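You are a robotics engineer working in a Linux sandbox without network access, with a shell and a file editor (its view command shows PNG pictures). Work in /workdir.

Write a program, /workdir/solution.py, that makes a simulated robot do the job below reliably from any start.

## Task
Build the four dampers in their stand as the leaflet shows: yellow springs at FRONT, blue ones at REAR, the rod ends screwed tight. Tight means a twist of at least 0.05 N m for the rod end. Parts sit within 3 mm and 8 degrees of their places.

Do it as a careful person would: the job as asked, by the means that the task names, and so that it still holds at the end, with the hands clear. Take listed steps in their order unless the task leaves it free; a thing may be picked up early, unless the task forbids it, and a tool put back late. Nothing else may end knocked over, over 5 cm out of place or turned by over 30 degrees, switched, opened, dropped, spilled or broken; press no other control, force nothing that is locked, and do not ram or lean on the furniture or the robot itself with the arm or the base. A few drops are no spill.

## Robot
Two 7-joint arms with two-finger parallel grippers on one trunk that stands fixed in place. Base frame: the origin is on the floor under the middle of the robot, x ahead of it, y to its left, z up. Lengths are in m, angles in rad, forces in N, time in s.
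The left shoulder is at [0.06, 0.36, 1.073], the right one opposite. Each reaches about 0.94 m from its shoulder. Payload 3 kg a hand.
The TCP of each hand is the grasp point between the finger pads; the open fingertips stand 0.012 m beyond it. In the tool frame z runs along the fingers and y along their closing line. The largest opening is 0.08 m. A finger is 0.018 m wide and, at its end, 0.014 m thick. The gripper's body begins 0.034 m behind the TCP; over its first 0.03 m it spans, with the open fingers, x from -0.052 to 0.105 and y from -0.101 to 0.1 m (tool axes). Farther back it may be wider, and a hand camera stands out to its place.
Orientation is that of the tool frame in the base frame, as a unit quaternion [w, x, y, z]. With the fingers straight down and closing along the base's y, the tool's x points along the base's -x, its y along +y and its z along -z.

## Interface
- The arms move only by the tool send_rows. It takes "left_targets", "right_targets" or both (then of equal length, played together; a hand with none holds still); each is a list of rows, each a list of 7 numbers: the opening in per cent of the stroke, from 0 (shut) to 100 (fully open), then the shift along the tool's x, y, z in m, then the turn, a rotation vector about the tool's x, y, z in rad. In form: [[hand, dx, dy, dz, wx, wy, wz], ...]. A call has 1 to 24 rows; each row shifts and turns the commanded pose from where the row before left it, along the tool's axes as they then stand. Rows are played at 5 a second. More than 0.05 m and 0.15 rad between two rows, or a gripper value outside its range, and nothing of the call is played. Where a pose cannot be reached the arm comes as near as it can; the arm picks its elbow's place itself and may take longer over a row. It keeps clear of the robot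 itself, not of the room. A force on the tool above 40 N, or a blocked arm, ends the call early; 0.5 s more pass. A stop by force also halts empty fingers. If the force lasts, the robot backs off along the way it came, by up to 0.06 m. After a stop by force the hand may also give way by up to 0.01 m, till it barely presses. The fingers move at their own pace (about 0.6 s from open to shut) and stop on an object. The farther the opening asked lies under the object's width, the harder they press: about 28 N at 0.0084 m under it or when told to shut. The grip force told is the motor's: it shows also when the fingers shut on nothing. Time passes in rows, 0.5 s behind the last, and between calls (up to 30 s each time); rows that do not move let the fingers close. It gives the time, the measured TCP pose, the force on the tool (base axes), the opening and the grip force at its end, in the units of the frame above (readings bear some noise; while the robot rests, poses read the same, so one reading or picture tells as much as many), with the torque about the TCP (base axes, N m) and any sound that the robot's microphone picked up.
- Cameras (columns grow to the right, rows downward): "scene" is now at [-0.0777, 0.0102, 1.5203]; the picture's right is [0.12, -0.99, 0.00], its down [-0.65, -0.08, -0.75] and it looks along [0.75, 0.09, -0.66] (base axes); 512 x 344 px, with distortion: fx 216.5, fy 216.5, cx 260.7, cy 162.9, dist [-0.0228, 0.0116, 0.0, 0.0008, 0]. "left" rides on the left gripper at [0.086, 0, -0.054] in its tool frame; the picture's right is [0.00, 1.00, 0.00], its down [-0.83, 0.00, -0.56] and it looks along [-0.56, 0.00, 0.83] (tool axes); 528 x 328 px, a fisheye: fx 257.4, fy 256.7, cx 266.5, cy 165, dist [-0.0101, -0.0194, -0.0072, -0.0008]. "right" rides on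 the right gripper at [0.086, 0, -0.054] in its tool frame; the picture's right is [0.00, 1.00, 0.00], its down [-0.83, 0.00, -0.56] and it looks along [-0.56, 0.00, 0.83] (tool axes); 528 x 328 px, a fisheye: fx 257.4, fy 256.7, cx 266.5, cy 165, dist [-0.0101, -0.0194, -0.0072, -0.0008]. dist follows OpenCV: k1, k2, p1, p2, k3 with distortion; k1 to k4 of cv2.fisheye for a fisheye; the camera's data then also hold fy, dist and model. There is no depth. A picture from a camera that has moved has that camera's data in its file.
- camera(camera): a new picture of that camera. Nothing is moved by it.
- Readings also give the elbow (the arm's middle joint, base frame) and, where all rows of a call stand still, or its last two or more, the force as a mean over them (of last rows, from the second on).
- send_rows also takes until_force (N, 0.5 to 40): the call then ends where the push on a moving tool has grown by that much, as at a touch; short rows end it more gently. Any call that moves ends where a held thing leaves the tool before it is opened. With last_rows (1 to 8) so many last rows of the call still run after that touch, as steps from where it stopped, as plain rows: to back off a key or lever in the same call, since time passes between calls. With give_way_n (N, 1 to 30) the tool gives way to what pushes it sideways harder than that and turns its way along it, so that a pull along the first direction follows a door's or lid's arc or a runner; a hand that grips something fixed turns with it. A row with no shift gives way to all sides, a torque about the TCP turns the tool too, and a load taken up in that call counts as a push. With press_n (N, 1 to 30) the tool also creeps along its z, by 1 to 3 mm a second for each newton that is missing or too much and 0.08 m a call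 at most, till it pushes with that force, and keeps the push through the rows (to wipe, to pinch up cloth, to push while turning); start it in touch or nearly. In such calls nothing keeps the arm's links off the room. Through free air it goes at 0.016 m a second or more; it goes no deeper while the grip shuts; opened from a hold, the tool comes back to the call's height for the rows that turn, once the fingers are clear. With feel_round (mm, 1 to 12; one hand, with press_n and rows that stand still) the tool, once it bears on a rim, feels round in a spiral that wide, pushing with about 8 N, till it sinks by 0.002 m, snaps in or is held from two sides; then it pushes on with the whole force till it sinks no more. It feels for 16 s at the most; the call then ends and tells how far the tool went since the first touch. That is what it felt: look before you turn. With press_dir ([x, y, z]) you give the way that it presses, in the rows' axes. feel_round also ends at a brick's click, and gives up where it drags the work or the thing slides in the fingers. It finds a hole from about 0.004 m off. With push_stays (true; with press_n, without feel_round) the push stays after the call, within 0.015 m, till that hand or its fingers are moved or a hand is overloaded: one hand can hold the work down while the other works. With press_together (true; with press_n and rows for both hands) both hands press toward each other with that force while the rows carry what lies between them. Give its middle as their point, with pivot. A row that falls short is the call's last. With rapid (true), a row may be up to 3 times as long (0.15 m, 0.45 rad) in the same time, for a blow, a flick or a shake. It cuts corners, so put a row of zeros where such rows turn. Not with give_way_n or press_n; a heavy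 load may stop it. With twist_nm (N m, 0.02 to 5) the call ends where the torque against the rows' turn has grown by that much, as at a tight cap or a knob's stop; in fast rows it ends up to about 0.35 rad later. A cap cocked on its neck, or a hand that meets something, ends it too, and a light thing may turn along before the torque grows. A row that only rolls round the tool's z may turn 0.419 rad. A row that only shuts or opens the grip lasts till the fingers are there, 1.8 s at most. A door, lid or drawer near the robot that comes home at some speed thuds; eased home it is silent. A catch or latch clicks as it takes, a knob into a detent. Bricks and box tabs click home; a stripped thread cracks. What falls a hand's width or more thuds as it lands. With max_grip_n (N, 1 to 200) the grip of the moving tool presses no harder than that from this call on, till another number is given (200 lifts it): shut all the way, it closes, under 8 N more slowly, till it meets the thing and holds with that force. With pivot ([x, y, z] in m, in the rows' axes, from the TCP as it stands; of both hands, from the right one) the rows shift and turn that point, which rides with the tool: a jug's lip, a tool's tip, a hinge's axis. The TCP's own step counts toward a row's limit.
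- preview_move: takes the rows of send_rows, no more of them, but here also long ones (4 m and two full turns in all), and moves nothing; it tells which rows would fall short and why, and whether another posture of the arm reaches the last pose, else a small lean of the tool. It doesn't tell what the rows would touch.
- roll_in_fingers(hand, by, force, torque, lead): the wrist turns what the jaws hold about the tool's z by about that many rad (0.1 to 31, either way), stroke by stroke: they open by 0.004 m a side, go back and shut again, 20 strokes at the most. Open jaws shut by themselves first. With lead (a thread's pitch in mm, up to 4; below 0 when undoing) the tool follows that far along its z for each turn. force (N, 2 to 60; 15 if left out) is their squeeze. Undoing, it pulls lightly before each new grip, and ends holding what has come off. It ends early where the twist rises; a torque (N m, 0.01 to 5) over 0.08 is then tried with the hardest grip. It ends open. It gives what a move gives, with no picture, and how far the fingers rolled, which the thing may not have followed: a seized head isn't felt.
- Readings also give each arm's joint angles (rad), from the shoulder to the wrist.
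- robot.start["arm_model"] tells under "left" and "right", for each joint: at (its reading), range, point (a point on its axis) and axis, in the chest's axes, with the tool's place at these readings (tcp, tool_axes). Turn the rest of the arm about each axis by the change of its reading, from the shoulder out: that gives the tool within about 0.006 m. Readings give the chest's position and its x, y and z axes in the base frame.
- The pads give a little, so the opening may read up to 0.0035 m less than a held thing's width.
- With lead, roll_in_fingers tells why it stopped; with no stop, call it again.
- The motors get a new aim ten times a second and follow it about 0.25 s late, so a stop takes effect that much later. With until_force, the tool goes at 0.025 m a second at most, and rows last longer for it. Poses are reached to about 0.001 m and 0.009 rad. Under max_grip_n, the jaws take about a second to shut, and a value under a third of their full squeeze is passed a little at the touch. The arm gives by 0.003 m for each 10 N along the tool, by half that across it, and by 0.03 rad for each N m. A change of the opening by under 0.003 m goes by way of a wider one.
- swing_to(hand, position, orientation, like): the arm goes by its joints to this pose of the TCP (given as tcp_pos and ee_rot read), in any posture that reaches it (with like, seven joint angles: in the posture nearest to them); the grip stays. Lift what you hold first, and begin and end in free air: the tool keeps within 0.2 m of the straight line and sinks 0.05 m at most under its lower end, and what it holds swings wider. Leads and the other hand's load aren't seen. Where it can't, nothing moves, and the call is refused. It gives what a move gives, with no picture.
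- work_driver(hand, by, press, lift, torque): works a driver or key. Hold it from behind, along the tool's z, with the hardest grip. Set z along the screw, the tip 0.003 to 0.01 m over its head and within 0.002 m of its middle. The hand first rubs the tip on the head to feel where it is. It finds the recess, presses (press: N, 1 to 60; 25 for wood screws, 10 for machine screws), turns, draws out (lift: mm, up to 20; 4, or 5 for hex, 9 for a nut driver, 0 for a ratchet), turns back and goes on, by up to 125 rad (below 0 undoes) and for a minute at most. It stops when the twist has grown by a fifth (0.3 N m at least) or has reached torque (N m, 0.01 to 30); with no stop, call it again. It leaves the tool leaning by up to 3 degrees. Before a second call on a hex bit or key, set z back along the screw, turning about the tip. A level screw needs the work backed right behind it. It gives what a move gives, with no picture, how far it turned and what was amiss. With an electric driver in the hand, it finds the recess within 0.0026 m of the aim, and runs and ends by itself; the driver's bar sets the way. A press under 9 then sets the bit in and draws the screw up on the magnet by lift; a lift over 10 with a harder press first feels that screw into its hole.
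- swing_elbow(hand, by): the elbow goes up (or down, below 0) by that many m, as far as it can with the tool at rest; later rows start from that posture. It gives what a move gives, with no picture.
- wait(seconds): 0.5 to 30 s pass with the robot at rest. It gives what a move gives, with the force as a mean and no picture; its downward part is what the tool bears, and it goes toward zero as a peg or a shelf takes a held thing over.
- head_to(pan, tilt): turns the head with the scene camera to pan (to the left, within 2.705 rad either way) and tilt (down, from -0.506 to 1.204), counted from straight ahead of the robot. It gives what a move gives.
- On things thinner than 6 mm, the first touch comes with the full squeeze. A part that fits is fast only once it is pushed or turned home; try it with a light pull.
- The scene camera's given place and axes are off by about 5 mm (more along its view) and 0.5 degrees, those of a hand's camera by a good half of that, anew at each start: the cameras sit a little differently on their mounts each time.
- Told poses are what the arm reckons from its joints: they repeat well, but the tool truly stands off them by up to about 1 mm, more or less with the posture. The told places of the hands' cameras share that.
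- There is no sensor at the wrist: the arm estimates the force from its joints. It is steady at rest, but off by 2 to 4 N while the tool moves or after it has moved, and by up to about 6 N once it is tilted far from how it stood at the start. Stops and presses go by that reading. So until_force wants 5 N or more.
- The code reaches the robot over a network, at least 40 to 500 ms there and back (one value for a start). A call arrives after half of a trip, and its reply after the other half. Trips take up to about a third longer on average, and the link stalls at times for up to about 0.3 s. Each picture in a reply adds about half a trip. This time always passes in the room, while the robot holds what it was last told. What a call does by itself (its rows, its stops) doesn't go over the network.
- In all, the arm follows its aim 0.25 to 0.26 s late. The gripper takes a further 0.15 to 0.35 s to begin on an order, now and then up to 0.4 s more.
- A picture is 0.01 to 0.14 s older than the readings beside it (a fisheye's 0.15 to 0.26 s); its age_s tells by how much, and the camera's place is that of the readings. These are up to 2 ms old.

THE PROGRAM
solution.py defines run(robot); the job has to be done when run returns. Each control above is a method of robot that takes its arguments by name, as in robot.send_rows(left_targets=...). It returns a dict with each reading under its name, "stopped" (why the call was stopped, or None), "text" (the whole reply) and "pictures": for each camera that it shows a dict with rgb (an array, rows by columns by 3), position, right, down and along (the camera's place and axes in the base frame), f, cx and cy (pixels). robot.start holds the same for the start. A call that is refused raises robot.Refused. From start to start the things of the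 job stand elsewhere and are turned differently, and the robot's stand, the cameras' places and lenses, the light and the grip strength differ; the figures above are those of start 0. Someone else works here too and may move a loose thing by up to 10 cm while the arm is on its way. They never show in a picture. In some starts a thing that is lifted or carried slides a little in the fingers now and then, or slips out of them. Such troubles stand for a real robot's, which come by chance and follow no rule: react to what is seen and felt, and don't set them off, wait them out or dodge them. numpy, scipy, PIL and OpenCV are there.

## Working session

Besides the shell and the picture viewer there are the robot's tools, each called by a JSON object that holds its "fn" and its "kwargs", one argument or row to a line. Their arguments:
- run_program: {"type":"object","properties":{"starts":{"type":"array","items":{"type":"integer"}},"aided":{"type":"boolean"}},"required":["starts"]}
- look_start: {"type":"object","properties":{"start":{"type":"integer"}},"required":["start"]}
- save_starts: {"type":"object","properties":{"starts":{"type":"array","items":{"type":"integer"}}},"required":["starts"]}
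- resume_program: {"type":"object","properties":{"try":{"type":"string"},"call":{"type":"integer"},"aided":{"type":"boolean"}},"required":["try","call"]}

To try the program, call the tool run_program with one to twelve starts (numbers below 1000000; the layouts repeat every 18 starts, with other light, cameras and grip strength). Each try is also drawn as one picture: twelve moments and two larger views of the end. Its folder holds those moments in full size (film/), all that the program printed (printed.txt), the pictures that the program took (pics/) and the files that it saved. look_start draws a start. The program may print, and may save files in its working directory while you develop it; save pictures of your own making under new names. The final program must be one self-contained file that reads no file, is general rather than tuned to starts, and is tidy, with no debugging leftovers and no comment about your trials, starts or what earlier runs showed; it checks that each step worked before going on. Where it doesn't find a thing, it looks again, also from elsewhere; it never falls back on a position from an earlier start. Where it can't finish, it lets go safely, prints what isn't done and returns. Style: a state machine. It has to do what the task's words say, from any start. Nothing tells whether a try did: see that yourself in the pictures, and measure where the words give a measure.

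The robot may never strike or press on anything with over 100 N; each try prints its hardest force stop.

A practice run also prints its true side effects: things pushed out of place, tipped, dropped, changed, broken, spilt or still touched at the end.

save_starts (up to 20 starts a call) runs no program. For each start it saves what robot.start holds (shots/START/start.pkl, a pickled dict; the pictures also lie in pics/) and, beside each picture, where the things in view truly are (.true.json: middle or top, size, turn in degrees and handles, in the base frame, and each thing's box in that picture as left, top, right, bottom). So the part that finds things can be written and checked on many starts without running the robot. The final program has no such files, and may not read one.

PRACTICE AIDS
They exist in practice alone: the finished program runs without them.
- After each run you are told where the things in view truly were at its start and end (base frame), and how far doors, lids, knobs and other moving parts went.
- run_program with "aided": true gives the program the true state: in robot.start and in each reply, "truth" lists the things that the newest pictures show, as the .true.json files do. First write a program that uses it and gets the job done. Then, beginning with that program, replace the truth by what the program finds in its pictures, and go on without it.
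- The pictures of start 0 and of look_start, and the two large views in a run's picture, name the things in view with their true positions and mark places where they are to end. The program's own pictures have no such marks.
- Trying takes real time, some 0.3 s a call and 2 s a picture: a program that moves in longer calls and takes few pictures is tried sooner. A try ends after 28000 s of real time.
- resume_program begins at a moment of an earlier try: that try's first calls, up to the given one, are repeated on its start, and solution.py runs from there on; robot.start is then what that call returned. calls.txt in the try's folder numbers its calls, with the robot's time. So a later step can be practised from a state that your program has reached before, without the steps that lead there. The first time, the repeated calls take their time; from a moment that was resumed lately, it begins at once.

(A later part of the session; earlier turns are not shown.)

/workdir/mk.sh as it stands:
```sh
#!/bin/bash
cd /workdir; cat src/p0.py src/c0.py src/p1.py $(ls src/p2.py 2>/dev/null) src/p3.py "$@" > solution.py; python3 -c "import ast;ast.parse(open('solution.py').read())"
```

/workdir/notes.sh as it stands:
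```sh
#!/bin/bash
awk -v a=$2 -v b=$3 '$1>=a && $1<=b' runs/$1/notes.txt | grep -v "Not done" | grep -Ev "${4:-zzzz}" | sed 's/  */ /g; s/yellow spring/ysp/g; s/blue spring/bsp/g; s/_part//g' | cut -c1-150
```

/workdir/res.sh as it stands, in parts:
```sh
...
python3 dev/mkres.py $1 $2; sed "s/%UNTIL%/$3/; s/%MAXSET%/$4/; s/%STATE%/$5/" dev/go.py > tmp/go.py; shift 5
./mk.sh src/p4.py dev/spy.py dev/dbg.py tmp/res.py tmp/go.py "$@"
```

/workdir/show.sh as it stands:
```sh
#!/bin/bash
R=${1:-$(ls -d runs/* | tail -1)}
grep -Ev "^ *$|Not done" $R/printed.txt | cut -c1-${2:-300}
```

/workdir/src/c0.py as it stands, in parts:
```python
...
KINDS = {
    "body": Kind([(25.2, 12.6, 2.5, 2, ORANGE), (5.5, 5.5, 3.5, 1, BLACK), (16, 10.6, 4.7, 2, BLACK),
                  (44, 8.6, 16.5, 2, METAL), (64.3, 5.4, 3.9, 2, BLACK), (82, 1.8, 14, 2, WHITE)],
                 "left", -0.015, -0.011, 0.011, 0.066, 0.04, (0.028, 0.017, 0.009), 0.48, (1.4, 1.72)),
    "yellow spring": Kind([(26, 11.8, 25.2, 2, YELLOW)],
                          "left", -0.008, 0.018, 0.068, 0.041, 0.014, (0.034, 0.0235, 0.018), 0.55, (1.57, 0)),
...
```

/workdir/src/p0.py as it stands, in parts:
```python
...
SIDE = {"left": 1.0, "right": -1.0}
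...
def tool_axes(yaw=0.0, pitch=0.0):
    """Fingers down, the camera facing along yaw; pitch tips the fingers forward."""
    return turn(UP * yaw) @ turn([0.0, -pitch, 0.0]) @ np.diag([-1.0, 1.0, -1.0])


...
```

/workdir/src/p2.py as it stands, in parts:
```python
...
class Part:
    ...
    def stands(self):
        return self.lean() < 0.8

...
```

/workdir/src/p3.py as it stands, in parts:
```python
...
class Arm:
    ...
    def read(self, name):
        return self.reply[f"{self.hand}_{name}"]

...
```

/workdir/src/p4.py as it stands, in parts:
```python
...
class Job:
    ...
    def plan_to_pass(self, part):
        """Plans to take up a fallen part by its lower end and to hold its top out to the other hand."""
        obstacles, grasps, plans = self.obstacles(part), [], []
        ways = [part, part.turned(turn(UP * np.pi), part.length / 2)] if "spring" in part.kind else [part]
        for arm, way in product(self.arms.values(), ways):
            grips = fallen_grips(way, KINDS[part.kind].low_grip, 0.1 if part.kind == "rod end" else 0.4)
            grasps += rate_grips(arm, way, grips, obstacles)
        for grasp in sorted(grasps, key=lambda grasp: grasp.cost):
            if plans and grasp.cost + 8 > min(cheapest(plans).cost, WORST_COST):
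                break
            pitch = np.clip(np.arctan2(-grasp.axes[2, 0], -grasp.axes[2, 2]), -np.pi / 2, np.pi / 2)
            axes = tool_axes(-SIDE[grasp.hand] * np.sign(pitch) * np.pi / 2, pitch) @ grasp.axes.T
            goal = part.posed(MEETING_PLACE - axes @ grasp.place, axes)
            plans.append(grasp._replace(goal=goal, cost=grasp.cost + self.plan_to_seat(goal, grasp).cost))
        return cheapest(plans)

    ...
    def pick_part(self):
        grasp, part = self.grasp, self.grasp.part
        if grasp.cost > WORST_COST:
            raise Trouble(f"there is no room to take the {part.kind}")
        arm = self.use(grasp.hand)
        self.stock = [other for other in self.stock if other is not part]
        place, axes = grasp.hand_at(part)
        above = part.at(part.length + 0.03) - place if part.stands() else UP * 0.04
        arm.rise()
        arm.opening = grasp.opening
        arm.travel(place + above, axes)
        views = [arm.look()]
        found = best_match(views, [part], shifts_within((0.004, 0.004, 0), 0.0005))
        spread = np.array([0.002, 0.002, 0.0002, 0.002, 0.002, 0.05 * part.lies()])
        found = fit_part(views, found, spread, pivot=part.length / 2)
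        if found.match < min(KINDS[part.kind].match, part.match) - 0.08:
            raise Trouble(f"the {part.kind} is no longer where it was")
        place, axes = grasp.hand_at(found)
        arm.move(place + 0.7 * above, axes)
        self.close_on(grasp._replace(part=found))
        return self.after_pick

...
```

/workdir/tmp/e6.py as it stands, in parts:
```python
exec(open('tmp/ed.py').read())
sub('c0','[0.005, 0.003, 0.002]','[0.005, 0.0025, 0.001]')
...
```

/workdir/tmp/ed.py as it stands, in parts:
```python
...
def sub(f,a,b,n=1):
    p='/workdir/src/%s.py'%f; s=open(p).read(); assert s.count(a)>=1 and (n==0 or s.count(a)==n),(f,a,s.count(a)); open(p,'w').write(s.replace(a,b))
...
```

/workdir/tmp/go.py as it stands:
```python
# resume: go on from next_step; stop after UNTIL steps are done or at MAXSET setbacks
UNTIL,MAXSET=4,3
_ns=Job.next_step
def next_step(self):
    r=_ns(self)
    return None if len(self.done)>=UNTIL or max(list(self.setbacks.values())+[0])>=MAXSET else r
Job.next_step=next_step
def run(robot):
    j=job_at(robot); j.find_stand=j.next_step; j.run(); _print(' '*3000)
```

```bash
cd /workdir && cat dev/spy.py dev/dbg.py dev/drop.py dev/go.py dev/mkres.py; cat dev/lib.py; nproc
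```

```text
import pickle
class Spy:
    def __init__(s,robot): s.r=robot; s.start=robot.start; s.Refused=robot.Refused; s.n=0; s.log=[]; s.truth=robot.start.get('truth',[]); s.w={h:robot.start[h+'_gripper_width'] for h in HANDS}; s.tag=''
    def __getattr__(s,name):
        def f(**kw):
            o=getattr(s.r,name)(**kw); s.n+=1; s.truth=o.get('truth',[])
            d={k:v for k,v in o.items() if k not in('pictures',)}; d.update(call=name,kw=kw,n=s.n,tag=s.tag)
            if name=='camera': d['pic']=o['pictures'][kw['camera']]; d['opening']=s.w.get(kw['camera'])
            else: s.w={h:o[h+'_gripper_width'] for h in HANDS}
            if o.get('stopped') and not (s.tag.startswith(('tighten','run_down')) and 'held' in o['stopped']): print('STOP',o['stopped'].split(';')[0][:90])
            with open('log.pkl','ab') as fh: pickle.dump(d,fh)
            return o
        return f

_run=run
def _hook(name,after):
    f=getattr(Job,name)
    def g(self,*a,**k):
        if name in STATES: self.robot.tag='%s %s %s'%((name,)+self.step)
        pre=self.held; r=f(self,*a,**k)
        if after: after(self,r,pre,*a)
        return r
    g.__name__=name; setattr(Job,name,g)
def note(*a):
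    with open('notes.txt','a') as f: print(*a,file=f)
np.set_printoptions(suppress=True,linewidth=200,precision=1)
STATES=('find_stand','find_part','find_stray','pick_part','carry_part','insert_part','check_part','find_eye','run_down','tighten','inspect','recover','finish','examine','straighten','lay_aside','hold_out','take_over')
for n in STATES: _hook(n,None)
_hook('measure_held',lambda s,r,pre,v:note(s.robot.n,s.robot.tag,'held',s.held.foot*1e3,'lean %.1f'%np.degrees(s.in_hand().lean()),_err(s.robot,s.in_hand())))
_hook('lifts_damper',lambda s,r,pre,k:note(s.robot.n,s.robot.tag,'lifted',r))
_hook('measure_eye',lambda s,r,pre:note(s.robot.n,s.robot.tag,'sunk %.1f'%(r[1]*1e3)))
def _yp(A): return '%d/%d'%(np.degrees(np.arctan2(-A[0,1]-A[1,0],A[1,1]-A[0,0])),np.degrees(np.arcsin(-A[2,0]*0.99999)))
def _gr(s,r,pre,*a):
    g=s.grasp
    if g and (r is None or r==s.pick_part): note(s.robot.n,s.robot.tag,'GRASP',s.after_pick.__name__,g.hand,g.part.foot*1e3,'cost %.1f open %.0f'%(g.cost,g.opening*1e3),*([] if g.goal is None else [_yp(g.hand_at(g.part)[1]),_yp(g.hand_at(g.goal)[1]),g.goal.foot*1e3]),'w %.1f'%(s.arm.width()*1e3))
_hook('close_on',_gr); _hook('find_stray',_gr)
_low=Arm.lower
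def _l(self,p): h=_low(self,p); note(self.robot.n,self.robot.tag,'high %.1f'%(h*1e3)); return h
Arm.lower=_l
ROB=[]
import sys
def _wrapf(name):
    f=globals()[name]
    def g(views,p,*a,**k):
        r=f(views,p,*a,**k); R=ROB[0]; who=sys._getframe(1).f_code.co_name
        if who not in('spot_parts','measure_held') and (name=='fit_part' or who in('check_part','lifts_damper','run_down')): q=p[0] if isinstance(p,list) else p; note(R.n,R.tag,who,name[:3],r.kind,'m %.2f'%r.match,r.foot*1e3,'yaw %.0f lean %.0f'%(np.degrees(r.bearing() if r.lies() else r.yaw()),np.degrees(r.lean())),_err(R,r))
        return r
    globals()[name]=g
_wrapf('best_match'); _wrapf('fit_part')
_print=print
def print(*a,**k):
    if 'file' in k: return _print(*a,**k)
    _print(ROB[0].n,ROB[0].tag.split(' ',1)[-1],'::',*a); note(ROB[0].n,'PRINT',*a)
def _state(self):
    with open('states.pkl','ab') as f: pickle.dump(dict(n=self.robot.n,stand=self.stand,done=self.done,step=self.step,pegs=[(p.kind,p.foot,p.axes) for p in self.pegs],stock=[(p.kind,p.foot,p.axes) for p in self.stock],mount={h:a.mount for h,a in self.arms.items()}),f)
_hook('next_step',lambda s,r,pre:_state(s))
def run(robot):
    ROB[:]=[Spy(robot)]; _run(ROB[0]); _print(' '*3000)

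def _err(R,p):
    T=[t for t in R.truth if t['name'].endswith(p.kind.split()[-1])]; c=p.at(Part(p.kind,0).length/2)
    if not T: return ''
    t=min(T,key=lambda t:np.linalg.norm(t['centre']-c)); return 'err %s y%d t%d'%(np.round((c-t['centre'])*1e3).astype(int),t['yaw'],t['tilt'])
# forced drops for practice of the recovery
DROPS={'body':2,'yellow spring':1,'blue spring':1,'cup':2,'rod end':2}
del STAGES[4:]; del STEPS[16:]
_rng=None
_carry=Job.carry_part
def carry_part(self):
    global _rng
    if _rng is None: _rng=np.random.default_rng(int(abs(self.stand['left'][0])*1e9)%100000+SEED)
    k=self.step[0]; a=self.arm
    left=sum(s[0]==k and s not in self.done for s in STEPS)
    if DROPS[k] and a.aim[2]<0.9 and (left<=DROPS[k] or _rng.random()<0.4):
        DROPS[k]-=1; self.robot.tag='drop '+k; self.lift_out(); a.rise()
        axes=self.grasp.hand_at(self.grasp.goal)[1]; P=self.seat(*self.step).foot-axes@self.held.foot; s=_rng.uniform(0,1)
        a.move(a.aim+s*(P-a.aim)*[1,1,0],axes); a.set_jaws(0.04); a.set_jaws(0.04); raise Trouble('DROPPED %s at %s'%(k,np.round(a.aim*1e3)))
    return _carry(self)
Job.carry_part=carry_part
SEED=0
# resume: go on from next_step; stop after UNTIL steps are done or at MAXSET setbacks
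UNTIL,MAXSET=%UNTIL%,%MAXSET%
_ns=Job.next_step
def next_step(self):
    r=_ns(self)
    return None if len(self.done)>=UNTIL or max(list(self.setbacks.values())+[0])>=MAXSET else r
Job.next_step=next_step
def run(robot):
    j=job_at(robot); j.find_stand=j.%STATE%; j.run(); _print(' '*3000)
# usage: mkres.py run call -> writes tmp/res.py with the Job state at that call
import sys,pickle,glob,numpy as np
run,n=sys.argv[1],int(sys.argv[2]); S=[]
with open('/workdir/runs/%s/states.pkl'%run,'rb') as f:
    while True:
        try: S.append(pickle.load(f))
        except EOFError: break
s=[s for s in S if s['n']<=n][-1]
if 'done' not in s: s.update(done={(k,i) for i,b in enumerate(s['built']) for k in b},step=s['todo'][0],pegs=[],stock=[])
if len(s['pegs']) and not isinstance(s['pegs'][0],tuple):
    P=s['pegs']; Q=[]
    for p in P:
        d=sorted((q-p for q in P),key=np.linalg.norm)[1]; d/=np.linalg.norm(d); Q.append(('cup',p,np.array([d,[-d[1],d[0],0],[0,0,1]]).T))
    s['pegs']=Q
f=lambda D:'{'+','.join('%r:np.array(%r)'%(k,np.array(v).tolist()) for k,v in D.items())+'}'
open('/workdir/tmp/res.py','w').write('''
def job_at(robot):
    ROB[:]=[Spy(robot)]; ROB[0].n=%d; j=Job(ROB[0]); j.stand=%s; j.done=%r; j.step=%r
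    j.pegs=[Part(k,np.array(f),np.array(a)) for k,f,a in %r]; j.stock=[Part(k,np.array(f),np.array(a)) for k,f,a in %r]
    for h,m in %s.items(): j.arms[h].mount=m
    return j
def tn(r,name,p): return min([t for t in r['truth'] if name in t['name']],key=lambda t:np.linalg.norm(np.array(t['centre'])-p),default=None)
def tr(a,tag='',names=('body','end')):
    p=a.pose()[0]
    _print(a.robot.n,tag,'w %%.1f'%%(a.width()*1e3),a.read('grasp_force'),np.round(p*1e3,1),'lag %%.1f'%%((p-a.aim)[2]*1e3),'Fz',a.read('contact_force')[2],*[t and '%%s y%%d t%%d'%%(np.round(np.array(t['centre'])*1e3).astype(int).tolist(),t['yaw'],t['tilt']) for t in [tn(a.reply,n,p) for n in names]],'STOP' if a.reply['stopped'] else '')
def run(robot): job_at(robot).run()
'''%(n,f(s['stand']),s['done'],s['step'],[(k,p.tolist(),a.tolist()) for k,p,a in s['pegs']],[(k,p.tolist(),a.tolist()) for k,p,a in s['stock']],f(s['mount'])))
import glob,json,pickle,sys,time,os
sys.path[:0]=['/workdir','/workdir/dev']
for f in ['p0','c0','p1','p2','p3','p4']:
    if os.path.exists('/workdir/src/%s.py'%f): exec(compile(open('/workdir/src/%s.py'%f).read(),'/workdir/src/%s.py'%f,'exec'))
np.set_printoptions(suppress=True,linewidth=200,precision=2)
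from mont import mont
def loadp(png):
    p=json.load(open(png[:-4]+'.json')); p['rgb']=cv2.imread(png)[...,::-1].copy(); return p
def gam(im,g=0.6): return (255*(np.clip(im,0,255)/255.)**g).astype(np.uint8)[...,::-1].copy()
def log(run):
    run=glob.glob('/workdir/runs/*%s'%run)[-1] if not run.startswith('/') else run
    L=[]
    with open(run+'/log.pkl','rb') as f:
        while True:
            try: L.append(pickle.load(f))
            except EOFError: return L
def tnear(d,name,p):
    T=[t for t in d.get('truth',[]) if name in t['name']]
    return min(T,key=lambda t:np.linalg.norm(np.array(t['centre'])-p),default=None)
def dump(L,a,b,names=('body','end')):
    for d in L:
        if not a<=d['n']<=b or d['call']=='camera': continue
        h='left' if 'left_targets' in d['kw'] or d['kw'].get('hand')=='left' else 'right'; rows=np.array(d['kw'].get(h+'_targets',[[0]*7])); p=np.array(d[h+'_tcp_pos'])
        T=[tnear(d,n,p) for n in names]
        print(d['n'],'ask %.1f'%(rows[0,0]*.8),'roll %.2f'%rows[:,6].sum(),'w %.1f'%(d[h+'_gripper_width']*1e3),d[h+'_grasp_force'],p*1e3,d[h+'_contact_force'],*[t and (np.round(np.array(t['centre'])*1e3).astype(int).tolist(),t['yaw'],t['tilt']) for t in T],'STOP' if d['stopped'] else '')
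def dump2(L,a,b):
    for p,d in zip(L,L[1:]):
        if not a<=d['n']<=b or d['call']=='camera': continue
        h='left' if 'left_targets' in d['kw'] or d['kw'].get('hand')=='left' else 'right'; rows=np.array(d['kw'].get(h+'_targets',[[0]*7])); P=np.array(d[h+'_tcp_pos'])
        R=Rotation.from_quat(np.roll(d[h+'_ee_rot'],-1)).as_matrix(); y=np.degrees(np.arctan2(-R[0,1],R[1,1])); e,b_=tnear(d,'end',P),tnear(d,'body',P)
        print(d['n'],'dt %.1f ask %.1f'%(d['time']-p.get('time',0),rows[0,0]*.8),'roll %.2f'%rows[:,6].sum(),'w %.1f'%(d[h+'_gripper_width']*1e3),d[h+'_grasp_force'],'eye',e['yaw'],'off %.0f'%wrap(e['yaw']-y,180),'body',b_['yaw'],b_['tilt'],'tz',d[h+'_torque'][2],'STOP' if d['stopped'] else '')
KIND={'damper body':'body','damper spring':'yellow spring','spring cup':'cup','rod end':'rod end'}
def tpart(t):
    p=Part(KIND[t['name']],np.array(t['centre']),turn(UP*np.radians(t['yaw']))); p.foot=p.foot-UP*p.length/2; return p
def zoom(v,parts,size=300,half=None,g=0.7,txt=''):
    p=parts[0]; P=p.outline(v.place)[0]; px=v.project(P); c=(px.max(0)+px.min(0))/2; half=half or (px.max(0)-px.min(0)).max()*0.65; s=size/2/half
    M=np.array([[-s,0,size/2+s*c[0]],[0,-s,size/2+s*c[1]]]); im=gam(cv2.warpAffine(v.image,M,(size,size),flags=cv2.INTER_CUBIC),g)
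    for p,col in zip(parts,[(0,0,255),(0,255,0),(255,0,255),(255,255,0)]*4):
        for q in v.project(p.outline(v.place)[0])@M[:,:2].T+M[:,2]: cv2.circle(im,tuple(np.round(q).astype(int).tolist()),1,col,-1)
    cv2.putText(im,txt,(2,12),0,0.4,(0,255,255)); return im
def data(): return pickle.load(open('/workdir/tmp/data.pkl','rb'))
def view(d,M): return View(d['pic'],M[d['kw']['camera']],d['opening'])
def hand_of(d): return 'left' if 'left_targets' in d['kw'] or d['kw'].get('hand')=='left' or d['kw'].get('camera')=='left' else 'right'
def yp(d):
    h=hand_of(d); R=Rotation.from_quat(np.roll(d[h+'_ee_rot'],-1)).as_matrix(); return '%d/%d'%(np.degrees(np.arctan2(-R[0,1],R[1,1])),np.degrees(np.arcsin(-R[2,0]*0.99999)))
def events(L,a=0,b=1e9):
    last={}
    for d in L:
        if 'left_tcp_pos' not in d: continue
        for k in range(4):
            c=np.array([.765,.0347+(1.5-k)*.056,.797]); t=tnear(d,'body',c)
            if not t: continue
            e=np.linalg.norm(t['centre']-c); s='ok' if e<0.003 and t['tilt']<4 else 'lean' if e<0.025 and t['tilt']>=4 else None
            if s and s!=last.get(k,'ok') and a<=d['n']<=b: print(d['n'],d['tag'],'socket',k,s,np.array(t['centre'])*1e3,t['tilt'],np.array(d[hand_of(d)+'_tcp_pos'])*1e3,yp(d))
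            if s: last[k]=s
def state(run,n=1e9):
    S=[]
    with open('/workdir/runs/%s/states.pkl'%run,'rb') as f:
        while True:
            try: S.append(pickle.load(f))
            except EOFError: return [s for s in S if s['n']<=n][-1]
def tpart2(t,kind=None):
    p=Part(kind or KIND[t['name']],np.array(t['centre']),turn(UP*np.radians(t['yaw']))); p.foot=p.foot-UP*p.length/2; return p
2
```

```bash
cd /workdir && cat tmp/ed.py && python3 - <<'E'
exec(open('tmp/ed.py').read())
sub('src/p4.py','''            axes = tool_axes(-SIDE[grasp.hand] * np.sign(pitch) * np.pi / 2, pitch) @ grasp.axes.T
''','''            if part.kind == "body" and pitch < 0:  # the camera has to see the lug from below
                continue
            axes = tool_axes(-SIDE[grasp.hand] * np.sign(pitch) * np.pi / 2, pitch) @ grasp.axes.T
''')
sub('src/p4.py','''        if found.match < min(KINDS[part.kind].match, part.match) - 0.08:''','''        if found.match < min(KINDS[part.kind].match, part.match) - (0.08 if part.stands() else 0.16):''')
E
cat dev/v7.py; timeout 550 python3 dev/v7.py 2>&1 | tail -30
```

```text
import re
def sub(f,a,b,n=1):
    p='/workdir/src/%s.py'%f; s=open(p).read(); assert s.count(a)>=1 and (n==0 or s.count(a)==n),(f,a,s.count(a)); open(p,'w').write(s.replace(a,b))
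def between(f,a,b,new):
    p='/workdir/src/%s.py'%f; s=open(p).read(); i=s.index(a); j=s.index(b,i+1) if b else len(s); open(p,'w').write(s[:i]+new+s[j:])
exec(open('dev/lib.py').read())
class R: pass
for n in range(18):
    r=R(); r.start=pickle.load(open('shots/%d/start.pkl'%n,'rb')); j=Job(r); j.stand={h:np.array([.765,.0347,.76,0]) for h in HANDS}
    T={}
    for f in glob.glob('shots/%d/pics/*.true.json'%n):
        q=json.load(open(f))
        for t in (q if isinstance(q,list) else q['things']): T[tuple(t['centre'])]=t
    P=[tpart(t) for t in T.values()]; S=[p for p in P if 'spring' in p.kind]
    for p in np.random.default_rng(n).permutation(len(S))[:2]: S[p].kind='blue spring'
    j.stock=P; j.pegs=list(P); o=[]; t0=time.time()
    for st in STEPS[:16]:
        j.step=st; G=[j.plan_to_seat(p) for p in j.stock if p.kind==st[0]]
        if not G: o.append('-'); j.done.add(st); continue
        g=min(G,key=lambda g:g.cost); j.stock.remove(g.part); j.done.add(st)
        o.append('%s%.0f/%d'%(j.hand_for(g.part.foot)[0],g.cost,round(10*np.arccos(-g.axes[2,2])) if g.goal else -1))
    print(n,*o,'%.0fs'%(time.time()-t0))
0 l1/2 l0/1 l0/0 l0/0 l0/0 l0/0 l1/2 l0/1 r1/4 r1/2 r0/1 r0/0 r2/4 r1/2 r1/1 r0/0 5s
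1 l1/2 l0/1 l0/0 l0/0 l0/0 l0/0 l1/2 l0/1 r1/4 r1/2 r0/1 r0/1 r3/4 r1/2 r1/1 r0/0 4s
2 l1/2 l0/1 l1/2 l1/3 l0/0 l0/0 l1/2 l0/1 r2/4 r1/2 r0/1 r0/0 r3/4 r2/2 r1/1 r1/0 4s
3 l1/2 l1/1 l0/0 l0/0 l0/0 l0/0 l1/2 l0/1 r1/4 r1/2 r0/1 r0/0 r3/4 r1/2 r1/1 r0/0 4s
4 l1/2 l0/1 l0/0 l0/0 l0/0 l0/0 l1/2 l0/1 r1/4 r1/2 r0/1 r0/0 r3/4 r1/2 r1/1 r0/0 5s
5 l1/2 l0/1 l0/0 l0/1 l0/0 l0/0 l1/2 l0/1 r2/4 r1/2 r0/1 r0/0 r3/4 r2/2 r1/1 r1/0 4s
6 l1/2 l1/1 l0/0 l0/0 l0/0 l0/0 l1/2 l0/1 r1/4 r1/2 r0/1 r0/0 r2/4 r1/2 r1/1 r0/0 4s
7 l1/2 l0/1 l0/0 l0/0 l0/0 l0/0 l1/2 l0/1 r1/4 r1/2 r0/1 r0/0 r3/4 r1/2 r1/1 r0/0 5s
8 l1/3 l1/1 l1/2 l1/3 l0/0 l0/0 l1/2 l0/1 r1/4 r1/2 r0/1 r0/0 r3/4 r1/2 r1/1 r0/0 5s
9 l1/2 l0/1 l0/1 l0/1 l0/0 l0/0 l1/2 l0/1 r1/4 r1/2 r0/1 r0/1 r3/4 r2/2 r1/1 r1/0 4s
10 l1/2 l0/1 l0/0 l0/0 l0/0 l0/0 l1/2 l0/1 r2/4 r1/2 r0/1 r0/0 r3/4 r2/2 r1/1 r1/0 5s
11 l1/2 l0/1 l0/0 l0/0 l0/0 l0/0 l1/2 l0/1 r2/4 r1/2 r0/1 r0/0 r3/4 r2/2 r1/1 r1/0 4s
12 l1/2 l0/1 l0/0 l0/0 l0/0 l0/0 l1/2 l0/1 r1/4 r1/2 r0/1 r0/0 r3/4 r1/2 r1/1 r0/0 5s
13 l1/3 l1/1 l1/2 l1/2 l0/0 l0/0 l1/2 l0/1 r2/4 r1/2 r0/1 r0/0 r3/4 r2/2 r1/1 r1/0 4s
14 l1/2 l1/2 l1/3 l1/4 l0/0 l0/0 l1/2 l0/1 r1/4 r1/2 r0/1 r0/0 r3/4 r1/2 r1/1 r0/0 4s
15 l1/2 l0/1 l0/0 l0/0 l0/0 l0/0 l1/2 l0/1 r2/4 r1/2 r0/1 r0/0 r3/4 r2/2 r1/1 r0/0 4s
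16 l1/2 l0/1 l0/0 l0/0 l0/0 l0/0 l1/2 l0/1 r1/4 r1/2 r0/1 r0/0 r3/4 r1/2 r1/1 r0/0 6s
17 l1/2 l0/1 l0/1 l1/2 l0/0 l0/0 l1/2 l0/1 r2/4 r1/2 r0/1 r0/1 r3/4 r2/2 r1/1 r1/0 4sTraceback (most recent call last):
  File "<stdin>", line 2, in <module>
  File "<string>", line 3, in sub
FileNotFoundError: [Errno 2] No such file or directory: '/workdir/src/src/p4.py.py'
```

```bash
cd /workdir && python3 - <<'E'
exec(open('tmp/ed.py').read())
sub('p4','''            axes = tool_axes(-SIDE[grasp.hand] * np.sign(pitch) * np.pi / 2, pitch) @ grasp.axes.T
''','''            if part.kind == "body" and pitch < 0:  # the camera has to see the lug from below
                continue
            axes = tool_axes(-SIDE[grasp.hand] * np.sign(pitch) * np.pi / 2, pitch) @ grasp.axes.T
''')
sub('p4','''        if found.match < min(KINDS[part.kind].match, part.match) - 0.08:''','''        if found.match < min(KINDS[part.kind].match, part.match) - (0.08 if part.stands() else 0.16):''')
E
./mk.sh src/p4.py dev/spy.py dev/dbg.py
```

```text
(no output)
```

{"fn": "run_program", "kwargs": {
  "starts": [12,13,14,15],
  "aided": true
}}

```text
start 12: the program ran to its end; ended at 2209 s after 1460 calls; force stops 0; side effects: none; picture: runs/046_start12/film.png
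truly, at the start (base frame, m): damper body middle [0.808, 0.382, 0.793], turned -92.0 degrees; damper spring middle [0.612, 0.322, 0.778], turned -71.0 degrees; spring cup middle [0.789, -0.215, 0.758], turned -113.0 degrees; damper body middle [0.806, 0.339, 0.793], turned -92.0 degrees; damper spring middle [0.641, 0.238, 0.778], turned -71.0 degrees; spring cup middle [0.771, -0.255, 0.758], turned -113.0 degrees; damper body middle [0.804, 0.295, 0.793], turned -92.0 degrees; damper spring middle [0.655, 0.197, 0.778], turned -71.0 degrees; spring cup middle [0.754, -0.295, 0.758], turned -113.0 degrees; damper body middle [0.802, 0.251, 0.793], turned -92.0 degrees; damper spring middle [0.626, 0.28, 0.778], turned -71.0 degrees; spring cup middle [0.736, -0.336, 0.758], turned -113.0 degrees; rod end middle [0.749, -0.197, 0.765], turned -113.0 degrees; rod end middle [0.731, -0.238, 0.765], turned -113.0 degrees; rod end middle [0.714, -0.278, 0.765], turned -113.0 degrees; rod end middle [0.696, -0.318, 0.765], turned -113.0 degrees
truly, at the end (base frame, m): damper body middle [0.765, -0.049, 0.797], turned -95.0 degrees; damper spring middle [0.765, 0.118, 0.804], turned 38.0 degrees; spring cup middle [0.765, 0.118, 0.832], turned -104.0 degrees; damper body middle [0.765, 0.007, 0.797], turned -95.0 degrees; damper spring middle [0.766, 0.063, 0.804], turned -56.0 degrees; spring cup middle [0.766, 0.063, 0.832], turned -103.0 degrees; damper body middle [0.765, 0.119, 0.797], turned -92.0 degrees; damper spring middle [0.765, 0.006, 0.804], turned -86.0 degrees; spring cup middle [0.765, 0.006, 0.832], turned -127.0 degrees; damper body middle [0.765, 0.063, 0.797], turned -90.0 degrees; damper spring middle [0.766, -0.049, 0.804], turned -94.0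 degrees; spring cup middle [0.766, -0.049, 0.832], turned -114.0 degrees; rod end middle [0.765, 0.063, 0.852], turned 130.0 degrees; rod end middle [0.765, 0.007, 0.852], turned 122.0 degrees; rod end middle [0.765, 0.119, 0.852], turned 155.0 degrees; rod end middle [0.765, -0.049, 0.852], turned 129.0 degrees

start 13: the program ran to its end; ended at 2989 s after 1558 calls; force stops 0; side effects: none; picture: runs/046_start13/film.png
truly, at the start (base frame, m): damper body middle [0.88, 0.319, 0.793], turned -108.0 degrees; damper spring middle [0.74, 0.409, 0.778], turned -116.0 degrees; spring cup middle [0.688, -0.091, 0.758], turned -87.0 degrees; damper body middle [0.867, 0.277, 0.793], turned -108.0 degrees; damper spring middle [0.7, 0.33, 0.778], turned -116.0 degrees; spring cup middle [0.69, -0.135, 0.758], turned -87.0 degrees; damper body middle [0.853, 0.236, 0.793], turned -108.0 degrees; damper spring middle [0.681, 0.291, 0.778], turned -116.0 degrees; spring cup middle [0.691, -0.179, 0.758], turned -87.0 degrees; damper body middle [0.839, 0.194, 0.793], turned -108.0 degrees; damper spring middle [0.72, 0.37, 0.778], turned -116.0 degrees; spring cup middle [0.693, -0.223, 0.758], turned -87.0 degrees; rod end middle [0.644, -0.093, 0.765], turned -87.0 degrees; rod end middle [0.646, -0.137, 0.765], turned -87.0 degrees; rod end middle [0.648, -0.181, 0.765], turned -87.0 degrees; rod end middle [0.65, -0.225, 0.765], turned -87.0 degrees
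truly, at the end (base frame, m): damper body middle [0.765, -0.049, 0.797], turned -90.0 degrees; damper spring middle [0.765, 0.062, 0.804], turned -137.0 degrees; spring cup middle [0.766, 0.118, 0.832], turned -92.0 degrees; damper body middle [0.765, 0.063, 0.797], turned -95.0 degrees; damper spring middle [0.765, 0.118, 0.804], turned -131.0 degrees; spring cup middle [0.765, 0.063, 0.832], turned -108.0 degrees; damper body middle [0.765, 0.118, 0.797], turned -90.0 degrees; damper spring middle [0.764, 0.007, 0.804], turned -129.0 degrees; spring cup middle [0.766, -0.049, 0.832], turned -91.0 degrees; damper body middle [0.765, 0.007, 0.797], turned -95.0 degrees; damper spring middle [0.766, -0.049, 0.804], turned -141.0 degrees; spring cup middle [0.765, 0.006, 0.832], turned -131.0 degrees; rod end middle [0.765, 0.063, 0.852], turned 164.0 degrees; rod end middle [0.765, -0.049, 0.856], turned 180.0 degrees; rod end middle [0.765, 0.118, 0.856], turned -150.0 degrees; rod end middle [0.765, 0.007, 0.852], turned -37.0 degrees

start 14: the program ran to its end; ended at 2862 s after 1547 calls; force stops 10, the hardest at 62 N; side effects: none; picture: runs/046_start14/film.png
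truly, at the start (base frame, m): damper body middle [0.853, 0.402, 0.793], turned -72.0 degrees; damper spring middle [0.626, 0.266, 0.778], turned -93.0 degrees; spring cup middle [0.755, -0.23, 0.758], turned -112.0 degrees; damper body middle [0.867, 0.36, 0.793], turned -72.0 degrees; damper spring middle [0.622, 0.178, 0.778], turned -93.0 degrees; spring cup middle [0.739, -0.271, 0.758], turned -112.0 degrees; damper body middle [0.881, 0.319, 0.793], turned -72.0 degrees; damper spring middle [0.62, 0.134, 0.778], turned -93.0 degrees; spring cup middle [0.722, -0.312, 0.758], turned -112.0 degrees; damper body middle [0.895, 0.277, 0.793], turned -72.0 degrees; damper spring middle [0.624, 0.222, 0.778], turned -93.0 degrees; spring cup middle [0.706, -0.353, 0.758], turned -112.0 degrees; rod end middle [0.714, -0.214, 0.765], turned -112.0 degrees; rod end middle [0.698, -0.255, 0.765], turned -112.0 degrees; rod end middle [0.681, -0.296, 0.765], turned -112.0 degrees; rod end middle [0.665, -0.337, 0.765], turned -112.0 degrees
truly, at the end (base frame, m): damper body middle [0.765, -0.05, 0.797], turned -93.0 degrees; damper spring middle [0.626, 0.266, 0.778], turned -93.0 degrees; spring cup middle [0.627, -0.191, 0.752], turned 151.0 degrees; damper body middle [0.847, -0.006, 0.751], turned -166.0 degrees; damper spring middle [0.622, 0.178, 0.778], turned -93.0 degrees; spring cup middle [0.765, -0.05, 0.832], turned -110.0 degrees; damper body middle [0.61, -0.223, 0.753], turned 119.0 degrees; damper spring middle [0.614, -0.217, 0.752], turned -27.0 degrees; spring cup middle [0.716, -0.34, 0.758], turned -108.0 degrees; damper body middle [1.086, 0.348, 0.751], turned 150.0 degrees; damper spring middle [0.765, -0.05, 0.804], turned -65.0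 degrees; spring cup middle [0.702, -0.382, 0.758], turned -109.0 degrees; rod end middle [0.637, -0.171, 0.751], turned 153.0 degrees; rod end middle [0.669, -0.316, 0.758], turned -150.0 degrees; rod end middle [0.674, -0.325, 0.765], turned -84.0 degrees; rod end middle [0.765, -0.05, 0.852], turned -93.0 degrees

start 15: the program ran to its end; ended at 3394 s after 1855 calls; force stops 8, the hardest at 63 N; side effects: sk spring0 on the floor; picture: runs/046_start15/film.png
truly, at the start (base frame, m): damper body middle [0.775, 0.372, 0.793], turned -66.0 degrees; damper spring middle [0.672, 0.242, 0.778], turned -88.0 degrees; spring cup middle [0.658, -0.125, 0.758], turned -73.0 degrees; damper body middle [0.793, 0.332, 0.793], turned -66.0 degrees; damper spring middle [0.675, 0.154, 0.778], turned -88.0 degrees; spring cup middle [0.67, -0.167, 0.758], turned -73.0 degrees; damper body middle [0.811, 0.292, 0.793], turned -66.0 degrees; damper spring middle [0.677, 0.11, 0.778], turned -88.0 degrees; spring cup middle [0.683, -0.209, 0.758], turned -73.0 degrees; damper body middle [0.829, 0.251, 0.793], turned -66.0 degrees; damper spring middle [0.674, 0.198, 0.778], turned -88.0 degrees; spring cup middle [0.695, -0.251, 0.758], turned -73.0 degrees; rod end middle [0.615, -0.137, 0.765], turned -73.0 degrees; rod end middle [0.628, -0.179, 0.765], turned -73.0 degrees; rod end middle [0.641, -0.221, 0.765], turned -73.0 degrees; rod end middle [0.653, -0.264, 0.765], turned -73.0 degrees
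truly, at the end (base frame, m): damper body middle [0.765, -0.049, 0.797], turned -93.0 degrees; damper spring middle [0.362, 0.087, 0.012], turned 41.0 degrees; spring cup middle [0.764, -0.049, 0.832], turned -80.0 degrees; damper body middle [0.765, 0.007, 0.797], turned -93.0 degrees; damper spring middle [0.765, 0.062, 0.804], turned -44.0 degrees; spring cup middle [0.588, -0.04, 0.746], turned 135.0 degrees; damper body middle [0.765, 0.063, 0.797], turned -95.0 degrees; damper spring middle [0.765, 0.007, 0.804], turned -94.0 degrees; spring cup middle [0.765, 0.007, 0.832], turned -45.0 degrees; damper body middle [0.765, 0.119, 0.797], turned -90.0 degrees; damper spring middle [0.764, -0.049, 0.804], turned 30.0 degrees; spring cup middle [0.765, 0.063, 0.832], turned -28.0 degrees; rod end middle [0.765, 0.007, 0.852], turned -40.0 degrees; rod end middle [0.628, -0.18, 0.765], turned -72.0 degrees; rod end middle [0.765, -0.049, 0.852], turned -63.0 degrees; rod end middle [0.765, 0.063, 0.852], turned -17.0 degrees
```

```bash
cd /workdir; for s in 12 13 14 15; do echo == $s; ./show.sh runs/046_start$s 130 | head -70; done
```

```text
== 12
154 yellow spring 0 :: STOP stopped in row 6 (left hand): the held thing left the tool
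155 yellow spring 0 :: carry_part: the yellow spring slipped out of the fingers
771 tightening 3 :: tighten: the rod end is not tight yet
1460 inspection 3 :: All four dampers are built and tight.
== 13
226 cup 0 :: pick_part: the cup is no longer where it was
461 tightening 3 :: run_down: the damper does not stand upright
480 tightening 3 :: run_down: the damper does not stand upright
501 tightening 3 :: run_down: the damper does not stand upright
520 tightening 3 :: run_down: the damper does not stand upright
920 tightening 0 :: find_eye: the rod end is not seen on its rod
935 rod end 0 :: pick_part: there is no room to take the rod end
981 rod end 0 :: STOP stopped in row 6 (right hand): the force on the tool changed by as much as was asked
981 rod end 0 :: pick_part: the right hand did not get to [ 0.7 -0.3  0.8]
1041 rod end 0 :: pick_part: the rod end is no longer where it was
1099 rod end 0 :: pick_part: the rod end is no longer where it was
1143 rod end 0 :: pick_part: the rod end is no longer where it was
1203 rod end 0 :: pick_part: the rod end is no longer where it was
1219 rod end 0 :: pick_part: there is no room to take the rod end
1286 cup 0 :: find_stray: no cup is seen that a hand can get at
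1332 rod end 0 :: pick_part: the fingers did not get the rod end
1393 rod end 0 :: STOP stopped in row 6 (left hand): the force on the tool changed by as much as was asked
1393 rod end 0 :: pick_part: the left hand did not get to [0.7 0.3 0.8]
1409 rod end 0 :: pick_part: there is no room to take the rod end
1430 tightening 3 :: run_down: the damper does not stand upright
1451 tightening 3 :: run_down: the damper does not stand upright
1472 tightening 3 :: run_down: the damper does not stand upright
1493 tightening 3 :: run_down: the damper does not stand upright
1512 tightening 3 :: run_down: the damper does not stand upright
1533 tightening 3 :: run_down: the damper does not stand upright
== 14
74 body 2 :: STOP stopped in row 18 (left hand): the held thing left the tool
74 body 2 :: carry_part: the body slipped out of the fingers
117 body 1 :: carry_part: the body slipped out of the fingers
146 body 1 :: STOP stopped in row 6 (left hand): the force on the tool changed by as much as was asked
150 body 1 :: STOP stopped in row 6 (left hand): the force on the tool changed by as much as was asked
155 body 1 :: STOP stopped in row 6 (left hand): the force on the tool changed by as much as was asked
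159 body 1 :: STOP stopped in row 6 (left hand): the force on the tool changed by as much as was asked
165 body 1 :: STOP stopped in row 6 (left hand): the force on the tool changed by as much as was asked
169 body 1 :: STOP stopped in row 6 (left hand): the force on the tool changed by as much as was asked
173 body 1 :: STOP stopped in row 6 (left hand): the force on the tool changed by as much as was asked
177 body 1 :: STOP stopped in row 6 (left hand): the force on the tool changed by as much as was asked
181 body 1 :: STOP stopped in row 6 (left hand): the force on the tool changed by as much as was asked
186 body 1 :: STOP stopped in row 6 (left hand): the force on the tool changed by as much as was asked
190 body 1 :: STOP stopped in row 5 (left hand): the force on the tool changed by as much as was asked
195 body 1 :: STOP stopped in row 6 (left hand): the force on the tool changed by as much as was asked
196 body 1 :: insert_part: the body does not go in
261 body 1 :: find_stray: no body is seen that a hand can get at
284 body 1 :: carry_part: the body slipped out of the fingers
312 body 0 :: STOP stopped in row 6 (left hand): the force on the tool changed by as much as was asked
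317 body 0 :: STOP stopped in row 6 (left hand): the force on the tool changed by as much as was asked
321 body 0 :: STOP stopped in row 6 (left hand): the force on the tool changed by as much as was asked
325 body 0 :: STOP stopped in row 6 (left hand): the force on the tool changed by as much as was asked
329 body 0 :: STOP stopped in row 6 (left hand): the force on the tool changed by as much as was asked
333 body 0 :: STOP stopped in row 6 (left hand): the force on the tool changed by as much as was asked
341 body 0 :: STOP stopped in row 6 (left hand): the force on the tool changed by as much as was asked
345 body 0 :: STOP stopped in row 6 (left hand): the force on the tool changed by as much as was asked
349 body 0 :: STOP stopped in row 6 (left hand): the force on the tool changed by as much as was asked
357 body 0 :: STOP stopped in row 6 (left hand): the force on the tool changed by as much as was asked
358 body 0 :: insert_part: the body does not go in
395 body 0 :: STOP stopped in row 6 (left hand): the force on the tool changed by as much as was asked
399 body 0 :: STOP stopped in row 6 (left hand): the force on the tool changed by as much as was asked
403 body 0 :: STOP stopped in row 6 (left hand): the force on the tool changed by as much as was asked
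407 body 0 :: STOP stopped in row 6 (left hand): the force on the tool changed by as much as was asked
411 body 0 :: STOP stopped in row 6 (left hand): the force on the tool changed by as much as was asked
415 body 0 :: STOP stopped in row 6 (left hand): the force on the tool changed by as much as was asked
420 body 0 :: STOP stopped in row 6 (left hand): the force on the tool changed by as much as was asked
424 body 0 :: STOP stopped in row 6 (left hand): the force on the tool changed by as much as was asked
428 body 0 :: STOP stopped in row 6 (left hand): the force on the tool changed by as much as was asked
432 body 0 :: STOP stopped in row 6 (left hand): the force on the tool changed by as much as was asked
436 body 0 :: STOP stopped in row 6 (left hand): the force on the tool changed by as much as was asked
440 body 0 :: STOP stopped in row 6 (left hand): the force on the tool changed by as much as was asked
441 body 0 :: insert_part: the body does not go in
509 body 0 :: find_stray: no body is seen that a hand can get at
538 body 0 :: STOP stopped in row 6 (left hand): the force on the tool changed by as much as was asked
542 body 0 :: STOP stopped in row 6 (left hand): the force on the tool changed by as much as was asked
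546 body 0 :: STOP stopped in row 5 (left hand): the force on the tool changed by as much as was asked
555 body 0 :: STOP stopped in row 6 (left hand): the force on the tool changed by as much as was asked
560 body 0 :: STOP stopped in row 6 (left hand): the force on the tool changed by as much as was asked
564 body 0 :: STOP stopped in row 6 (left hand): the force on the tool changed by as much as was asked
570 body 0 :: STOP stopped in row 5 (left hand): the force on the tool changed by as much as was asked
574 body 0 :: STOP stopped in row 6 (left hand): the force on the tool changed by as much as was asked
582 body 0 :: STOP stopped in row 6 (left hand): the force on the tool changed by as much as was asked
586 body 0 :: STOP stopped in row 6 (left hand): the force on the tool changed by as much as was asked
587 body 0 :: insert_part: the body does not go in
592 body 0 :: STOP stopped in row 6 (left hand): the force on the tool changed by as much as was asked
613 body 1 :: pick_part: the left hand did not get to [0.9 0.3 0.8]
671 body 1 :: find_stray: no body is seen that a hand can get at
691 body 1 :: pick_part: the left hand did not get to [0.9 0.3 0.8]
743 body 1 :: find_stray: no body is seen that a hand can get at
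796 body 1 :: find_stray: no body is seen that a hand can get at
837 body 1 :: find_stray: no body is seen that a hand can get at
890 body 0 :: find_stray: no body is seen that a hand can get at
943 body 0 :: find_stray: no body is seen that a hand can get at
984 body 0 :: find_stray: no body is seen that a hand can get at
1037 body 0 :: find_stray: no body is seen that a hand can get at
1090 body 0 :: find_stray: no body is seen that a hand can get at
1131 body 0 :: find_stray: no body is seen that a hand can get at
1266 rod end 2 :: insert_part: the damper does not stand upright
1269 rod end 2 :: STOP stopped in row 8 (right hand): the force on the tool passed its limit at 40 N (the reading
1269 rod end 2 :: recover: the right hand did not get to [ 0.7 -0.2  0.8]
== 15
18 body 3 :: find_stand: the stand is not seen clearly
33 body 3 :: find_stand: the right hand did not get to [0.7 0.  0.9]
51 body 3 :: find_stand: the stand is not seen clearly
103 body 3 :: STOP stopped in row 5 (left hand): the held thing left the tool
103 body 3 :: carry_part: the body slipped out of the fingers
209 yellow spring 1 :: STOP stopped in row 5 (left hand): the held thing left the tool
209 yellow spring 1 :: carry_part: the yellow spring slipped out of the fingers
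243 yellow spring 1 :: STOP stopped in row 11 (left hand): the force on the tool changed by as much as was asked
249 yellow spring 1 :: insert_part: the left hand did not get to [0.8 0.1 0.9]
256 yellow spring 1 :: STOP stopped in row 4 (left hand): the force on the tool changed by as much as was asked
326 yellow spring 0 :: find_stray: no yellow spring is seen that a hand can get at
355 yellow spring 0 :: find_stray: no yellow spring is seen that a hand can get at
384 yellow spring 0 :: find_stray: no yellow spring is seen that a hand can get at
413 yellow spring 0 :: find_stray: no yellow spring is seen that a hand can get at
487 yellow spring 0 :: find_stray: no yellow spring is seen that a hand can get at
516 yellow spring 0 :: find_stray: no yellow spring is seen that a hand can get at
545 yellow spring 0 :: find_stray: no yellow spring is seen that a hand can get at
574 yellow spring 0 :: find_stray: no yellow spring is seen that a hand can get at
603 yellow spring 0 :: find_stray: no yellow spring is seen that a hand can get at
632 yellow spring 0 :: find_stray: no yellow spring is seen that a hand can get at
814 rod end 3 :: insert_part: the damper does not stand upright
817 rod end 3 :: STOP stopped in row 8 (right hand): the force on the tool passed its limit at 40 N (the reading
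817 rod end 3 :: recover: the right hand did not get to [ 0.6 -0.2  0.8]
820 rod end 3 :: STOP stopped in row 8 (right hand): the force on the tool passed its limit at 46 N (the reading
820 rod end 3 :: recover: the right hand did not get to [ 0.6 -0.2  0.8]
823 rod end 3 :: STOP stopped in row 8 (right hand): the force on the tool passed its limit at 55 N (the reading
823 rod end 3 :: recover: the right hand did not get to [ 0.6 -0.2  0.8]
826 rod end 3 :: STOP stopped in row 8 (right hand): the force on the tool passed its limit at 54 N (the reading
826 rod end 3 :: recover: the right hand did not get to [ 0.6 -0.2  0.8]
829 rod end 3 :: STOP stopped in row 8 (right hand): the force on the tool passed its limit at 63 N (the reading
829 rod end 3 :: recover: the right hand did not get to [ 0.6 -0.2  0.8]
832 rod end 3 :: STOP stopped in row 8 (right hand): the force on the tool passed its limit at 45 N (the reading
832 rod end 3 :: recover: the right hand did not get to [ 0.6 -0.2  0.8]
835 rod end 3 :: STOP stopped in row 8 (right hand): the force on the tool passed its limit at 62 N (the reading
835 rod end 3 :: recover: the right hand did not get to [ 0.6 -0.2  0.8]
838 rod end 3 :: STOP stopped in row 8 (right hand): the force on the tool passed its limit at 44 N (the reading
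838 rod end 3 :: recover: the right hand did not get to [ 0.6 -0.2  0.8]
944 body 3 :: take_over: the fingers did not get the body
955 body 3 :: STOP stopped in row 6 (left hand): the force on the tool changed by as much as was asked
992 body 3 :: pick_part: the left hand did not get to [ 0.7 -0.   0.8]
1027 body 3 :: pick_part: the left hand did not get to [ 0.7 -0.   0.8]
1065 body 3 :: pick_part: the fingers did not get the body
```

```bash
cd /workdir && ./notes.sh 046_start14 0 200 "check_part|next_seat" | head -70
```

```text
48 pick body 3 pick fit body m 0.71 [852.2 403.7 745.2] yaw -72 lean 0 err [-1 2 0] y-72 t0
52 pick body 3 GRASP carry left [852.2 403.7 745.2] cost 0.6 open 28 -11/11 -29/11 [765.6 -48.2 749. ] w 16.6
57 insert body 3 held [13.7 0.4 66.3] lean 0.2 err [0 1 0] y-90 t1
59 insert body 3 high 0.7
67 pick body 2 pick fit body m 0.73 [867.1 362.1 745.3] yaw -72 lean 0 err [0 2 0] y-72 t0
71 pick body 2 GRASP carry left [867.1 362.1 745.3] cost 0.5 open 28 -1/11 -19/11 [765.5 7.8 749. ] w 16.9
74 PRINT STOP stopped in row 18 (left hand): the held thing left the tool
74 PRINT carry: the body slipped out of the fingers
82 examine body 2 find_on_damper fit body m 0.20 [762.7 1.8 744.3] yaw 88 lean 21 err [-8 68 -8] y-90 t0
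91 pick body 2 pick fit body m 0.76 [881.7 320.1 744.5] yaw -73 lean 0 err [ 1 1 -1] y-72 t0
95 pick body 2 GRASP carry left [881.7 320.1 744.5] cost 0.8 open 28 -2/17 -19/17 [765.5 7.8 749. ] w 16.9
100 insert body 2 held [20.2 -0.4 64.9] lean 1.0 err [ 2 0 -1] y-89 t1
104 insert body 2 high -0.6
112 pick body 1 pick fit body m 0.80 [895.3 278.3 744.9] yaw -73 lean 0 err [0 1 0] y-72 t0
116 pick body 1 GRASP carry left [895.3 278.3 744.9] cost 1.2 open 28 -2/22 -19/22 [765.5 63.8 749. ] w 16.9
117 PRINT carry: the body slipped out of the fingers
125 examine body 1 find_on_damper fit body m 0.17 [758.4 61. 754. ] yaw 84 lean 23 err [-15 71 1] y-89 t0
134 pick body 1 pick fit body m 0.77 [895.3 277.4 744.7] yaw -177 lean 0 err [1 1 0] y-75 t0
139 pick body 1 GRASP carry left [895.3 277.4 744.7] cost 2.5 open 28 2/17 -89/17 [765.5 63.8 749. ] w 16.6
144 insert body 1 held [21.1 -0.1 64.9] lean 0.8 err [ 0 0 -1] y-168 t0
146 PRINT STOP stopped in row 6 (left hand): the force on the tool changed by as much as was asked
146 insert body 1 high 9.5
148 insert body 1 held [21.1 -1. 64.9] lean 0.9 err [ 0 1 -1] y-168 t2
150 PRINT STOP stopped in row 6 (left hand): the force on the tool changed by as much as was asked
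150 insert body 1 high 9.6
152 insert body 1 held [21.6 -1.4 64.8] lean 1.2 err [ 0 1 -1] y-159 t3
155 PRINT STOP stopped in row 6 (left hand): the force on the tool changed by as much as was asked
155 insert body 1 high 9.3
157 insert body 1 held [20.5 -1.3 65. ] lean 0.8 err [-1 -1 -1] y-176 t3
159 PRINT STOP stopped in row 6 (left hand): the force on the tool changed by as much as was asked
159 insert body 1 high 10.1
161 insert body 1 held [21.8 -1.5 64.9] lean 1.3 err [ 1 0 -1] y-151 t5
165 PRINT STOP stopped in row 6 (left hand): the force on the tool changed by as much as was asked
165 insert body 1 high 8.5
167 insert body 1 held [20.8 -2. 65.1] lean 0.8 err [-1 -1 -2] y176 t6
169 PRINT STOP stopped in row 6 (left hand): the force on the tool changed by as much as was asked
169 insert body 1 high 9.7
171 insert body 1 held [21.6 -1.4 64.9] lean 1.3 err [ 0 0 -1] y-167 t7
173 PRINT STOP stopped in row 6 (left hand): the force on the tool changed by as much as was asked
173 insert body 1 high 8.6
175 insert body 1 held [21.4 -0.8 64.9] lean 1.0 err [ 0 -1 -2] y-167 t9
177 PRINT STOP stopped in row 6 (left hand): the force on the tool changed by as much as was asked
177 insert body 1 high 8.9
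179 insert body 1 held [30.2 -1.3 60.4] lean 9.5 err [ 0 1 -1] y-167 t12
181 PRINT STOP stopped in row 6 (left hand): the force on the tool changed by as much as was asked
181 insert body 1 high 9.0
183 insert body 1 held [27.3 -1.1 62.7] lean 3.3 err [ 0 -1 -3] y-168 t3
186 PRINT STOP stopped in row 6 (left hand): the force on the tool changed by as much as was asked
186 insert body 1 high 9.0
188 insert body 1 held [29.9 -1.2 60.6] lean 0.6 err [ 0 0 -2] y-168 t4
190 PRINT STOP stopped in row 5 (left hand): the force on the tool changed by as much as was asked
190 insert body 1 high 8.4
192 insert body 1 held [31.1 -0.8 58.9] lean 1.1 err [ 0 1 -1] y-168 t5
195 PRINT STOP stopped in row 6 (left hand): the force on the tool changed by as much as was asked
195 insert body 1 high 9.9
196 PRINT insert: the body does not go in
```

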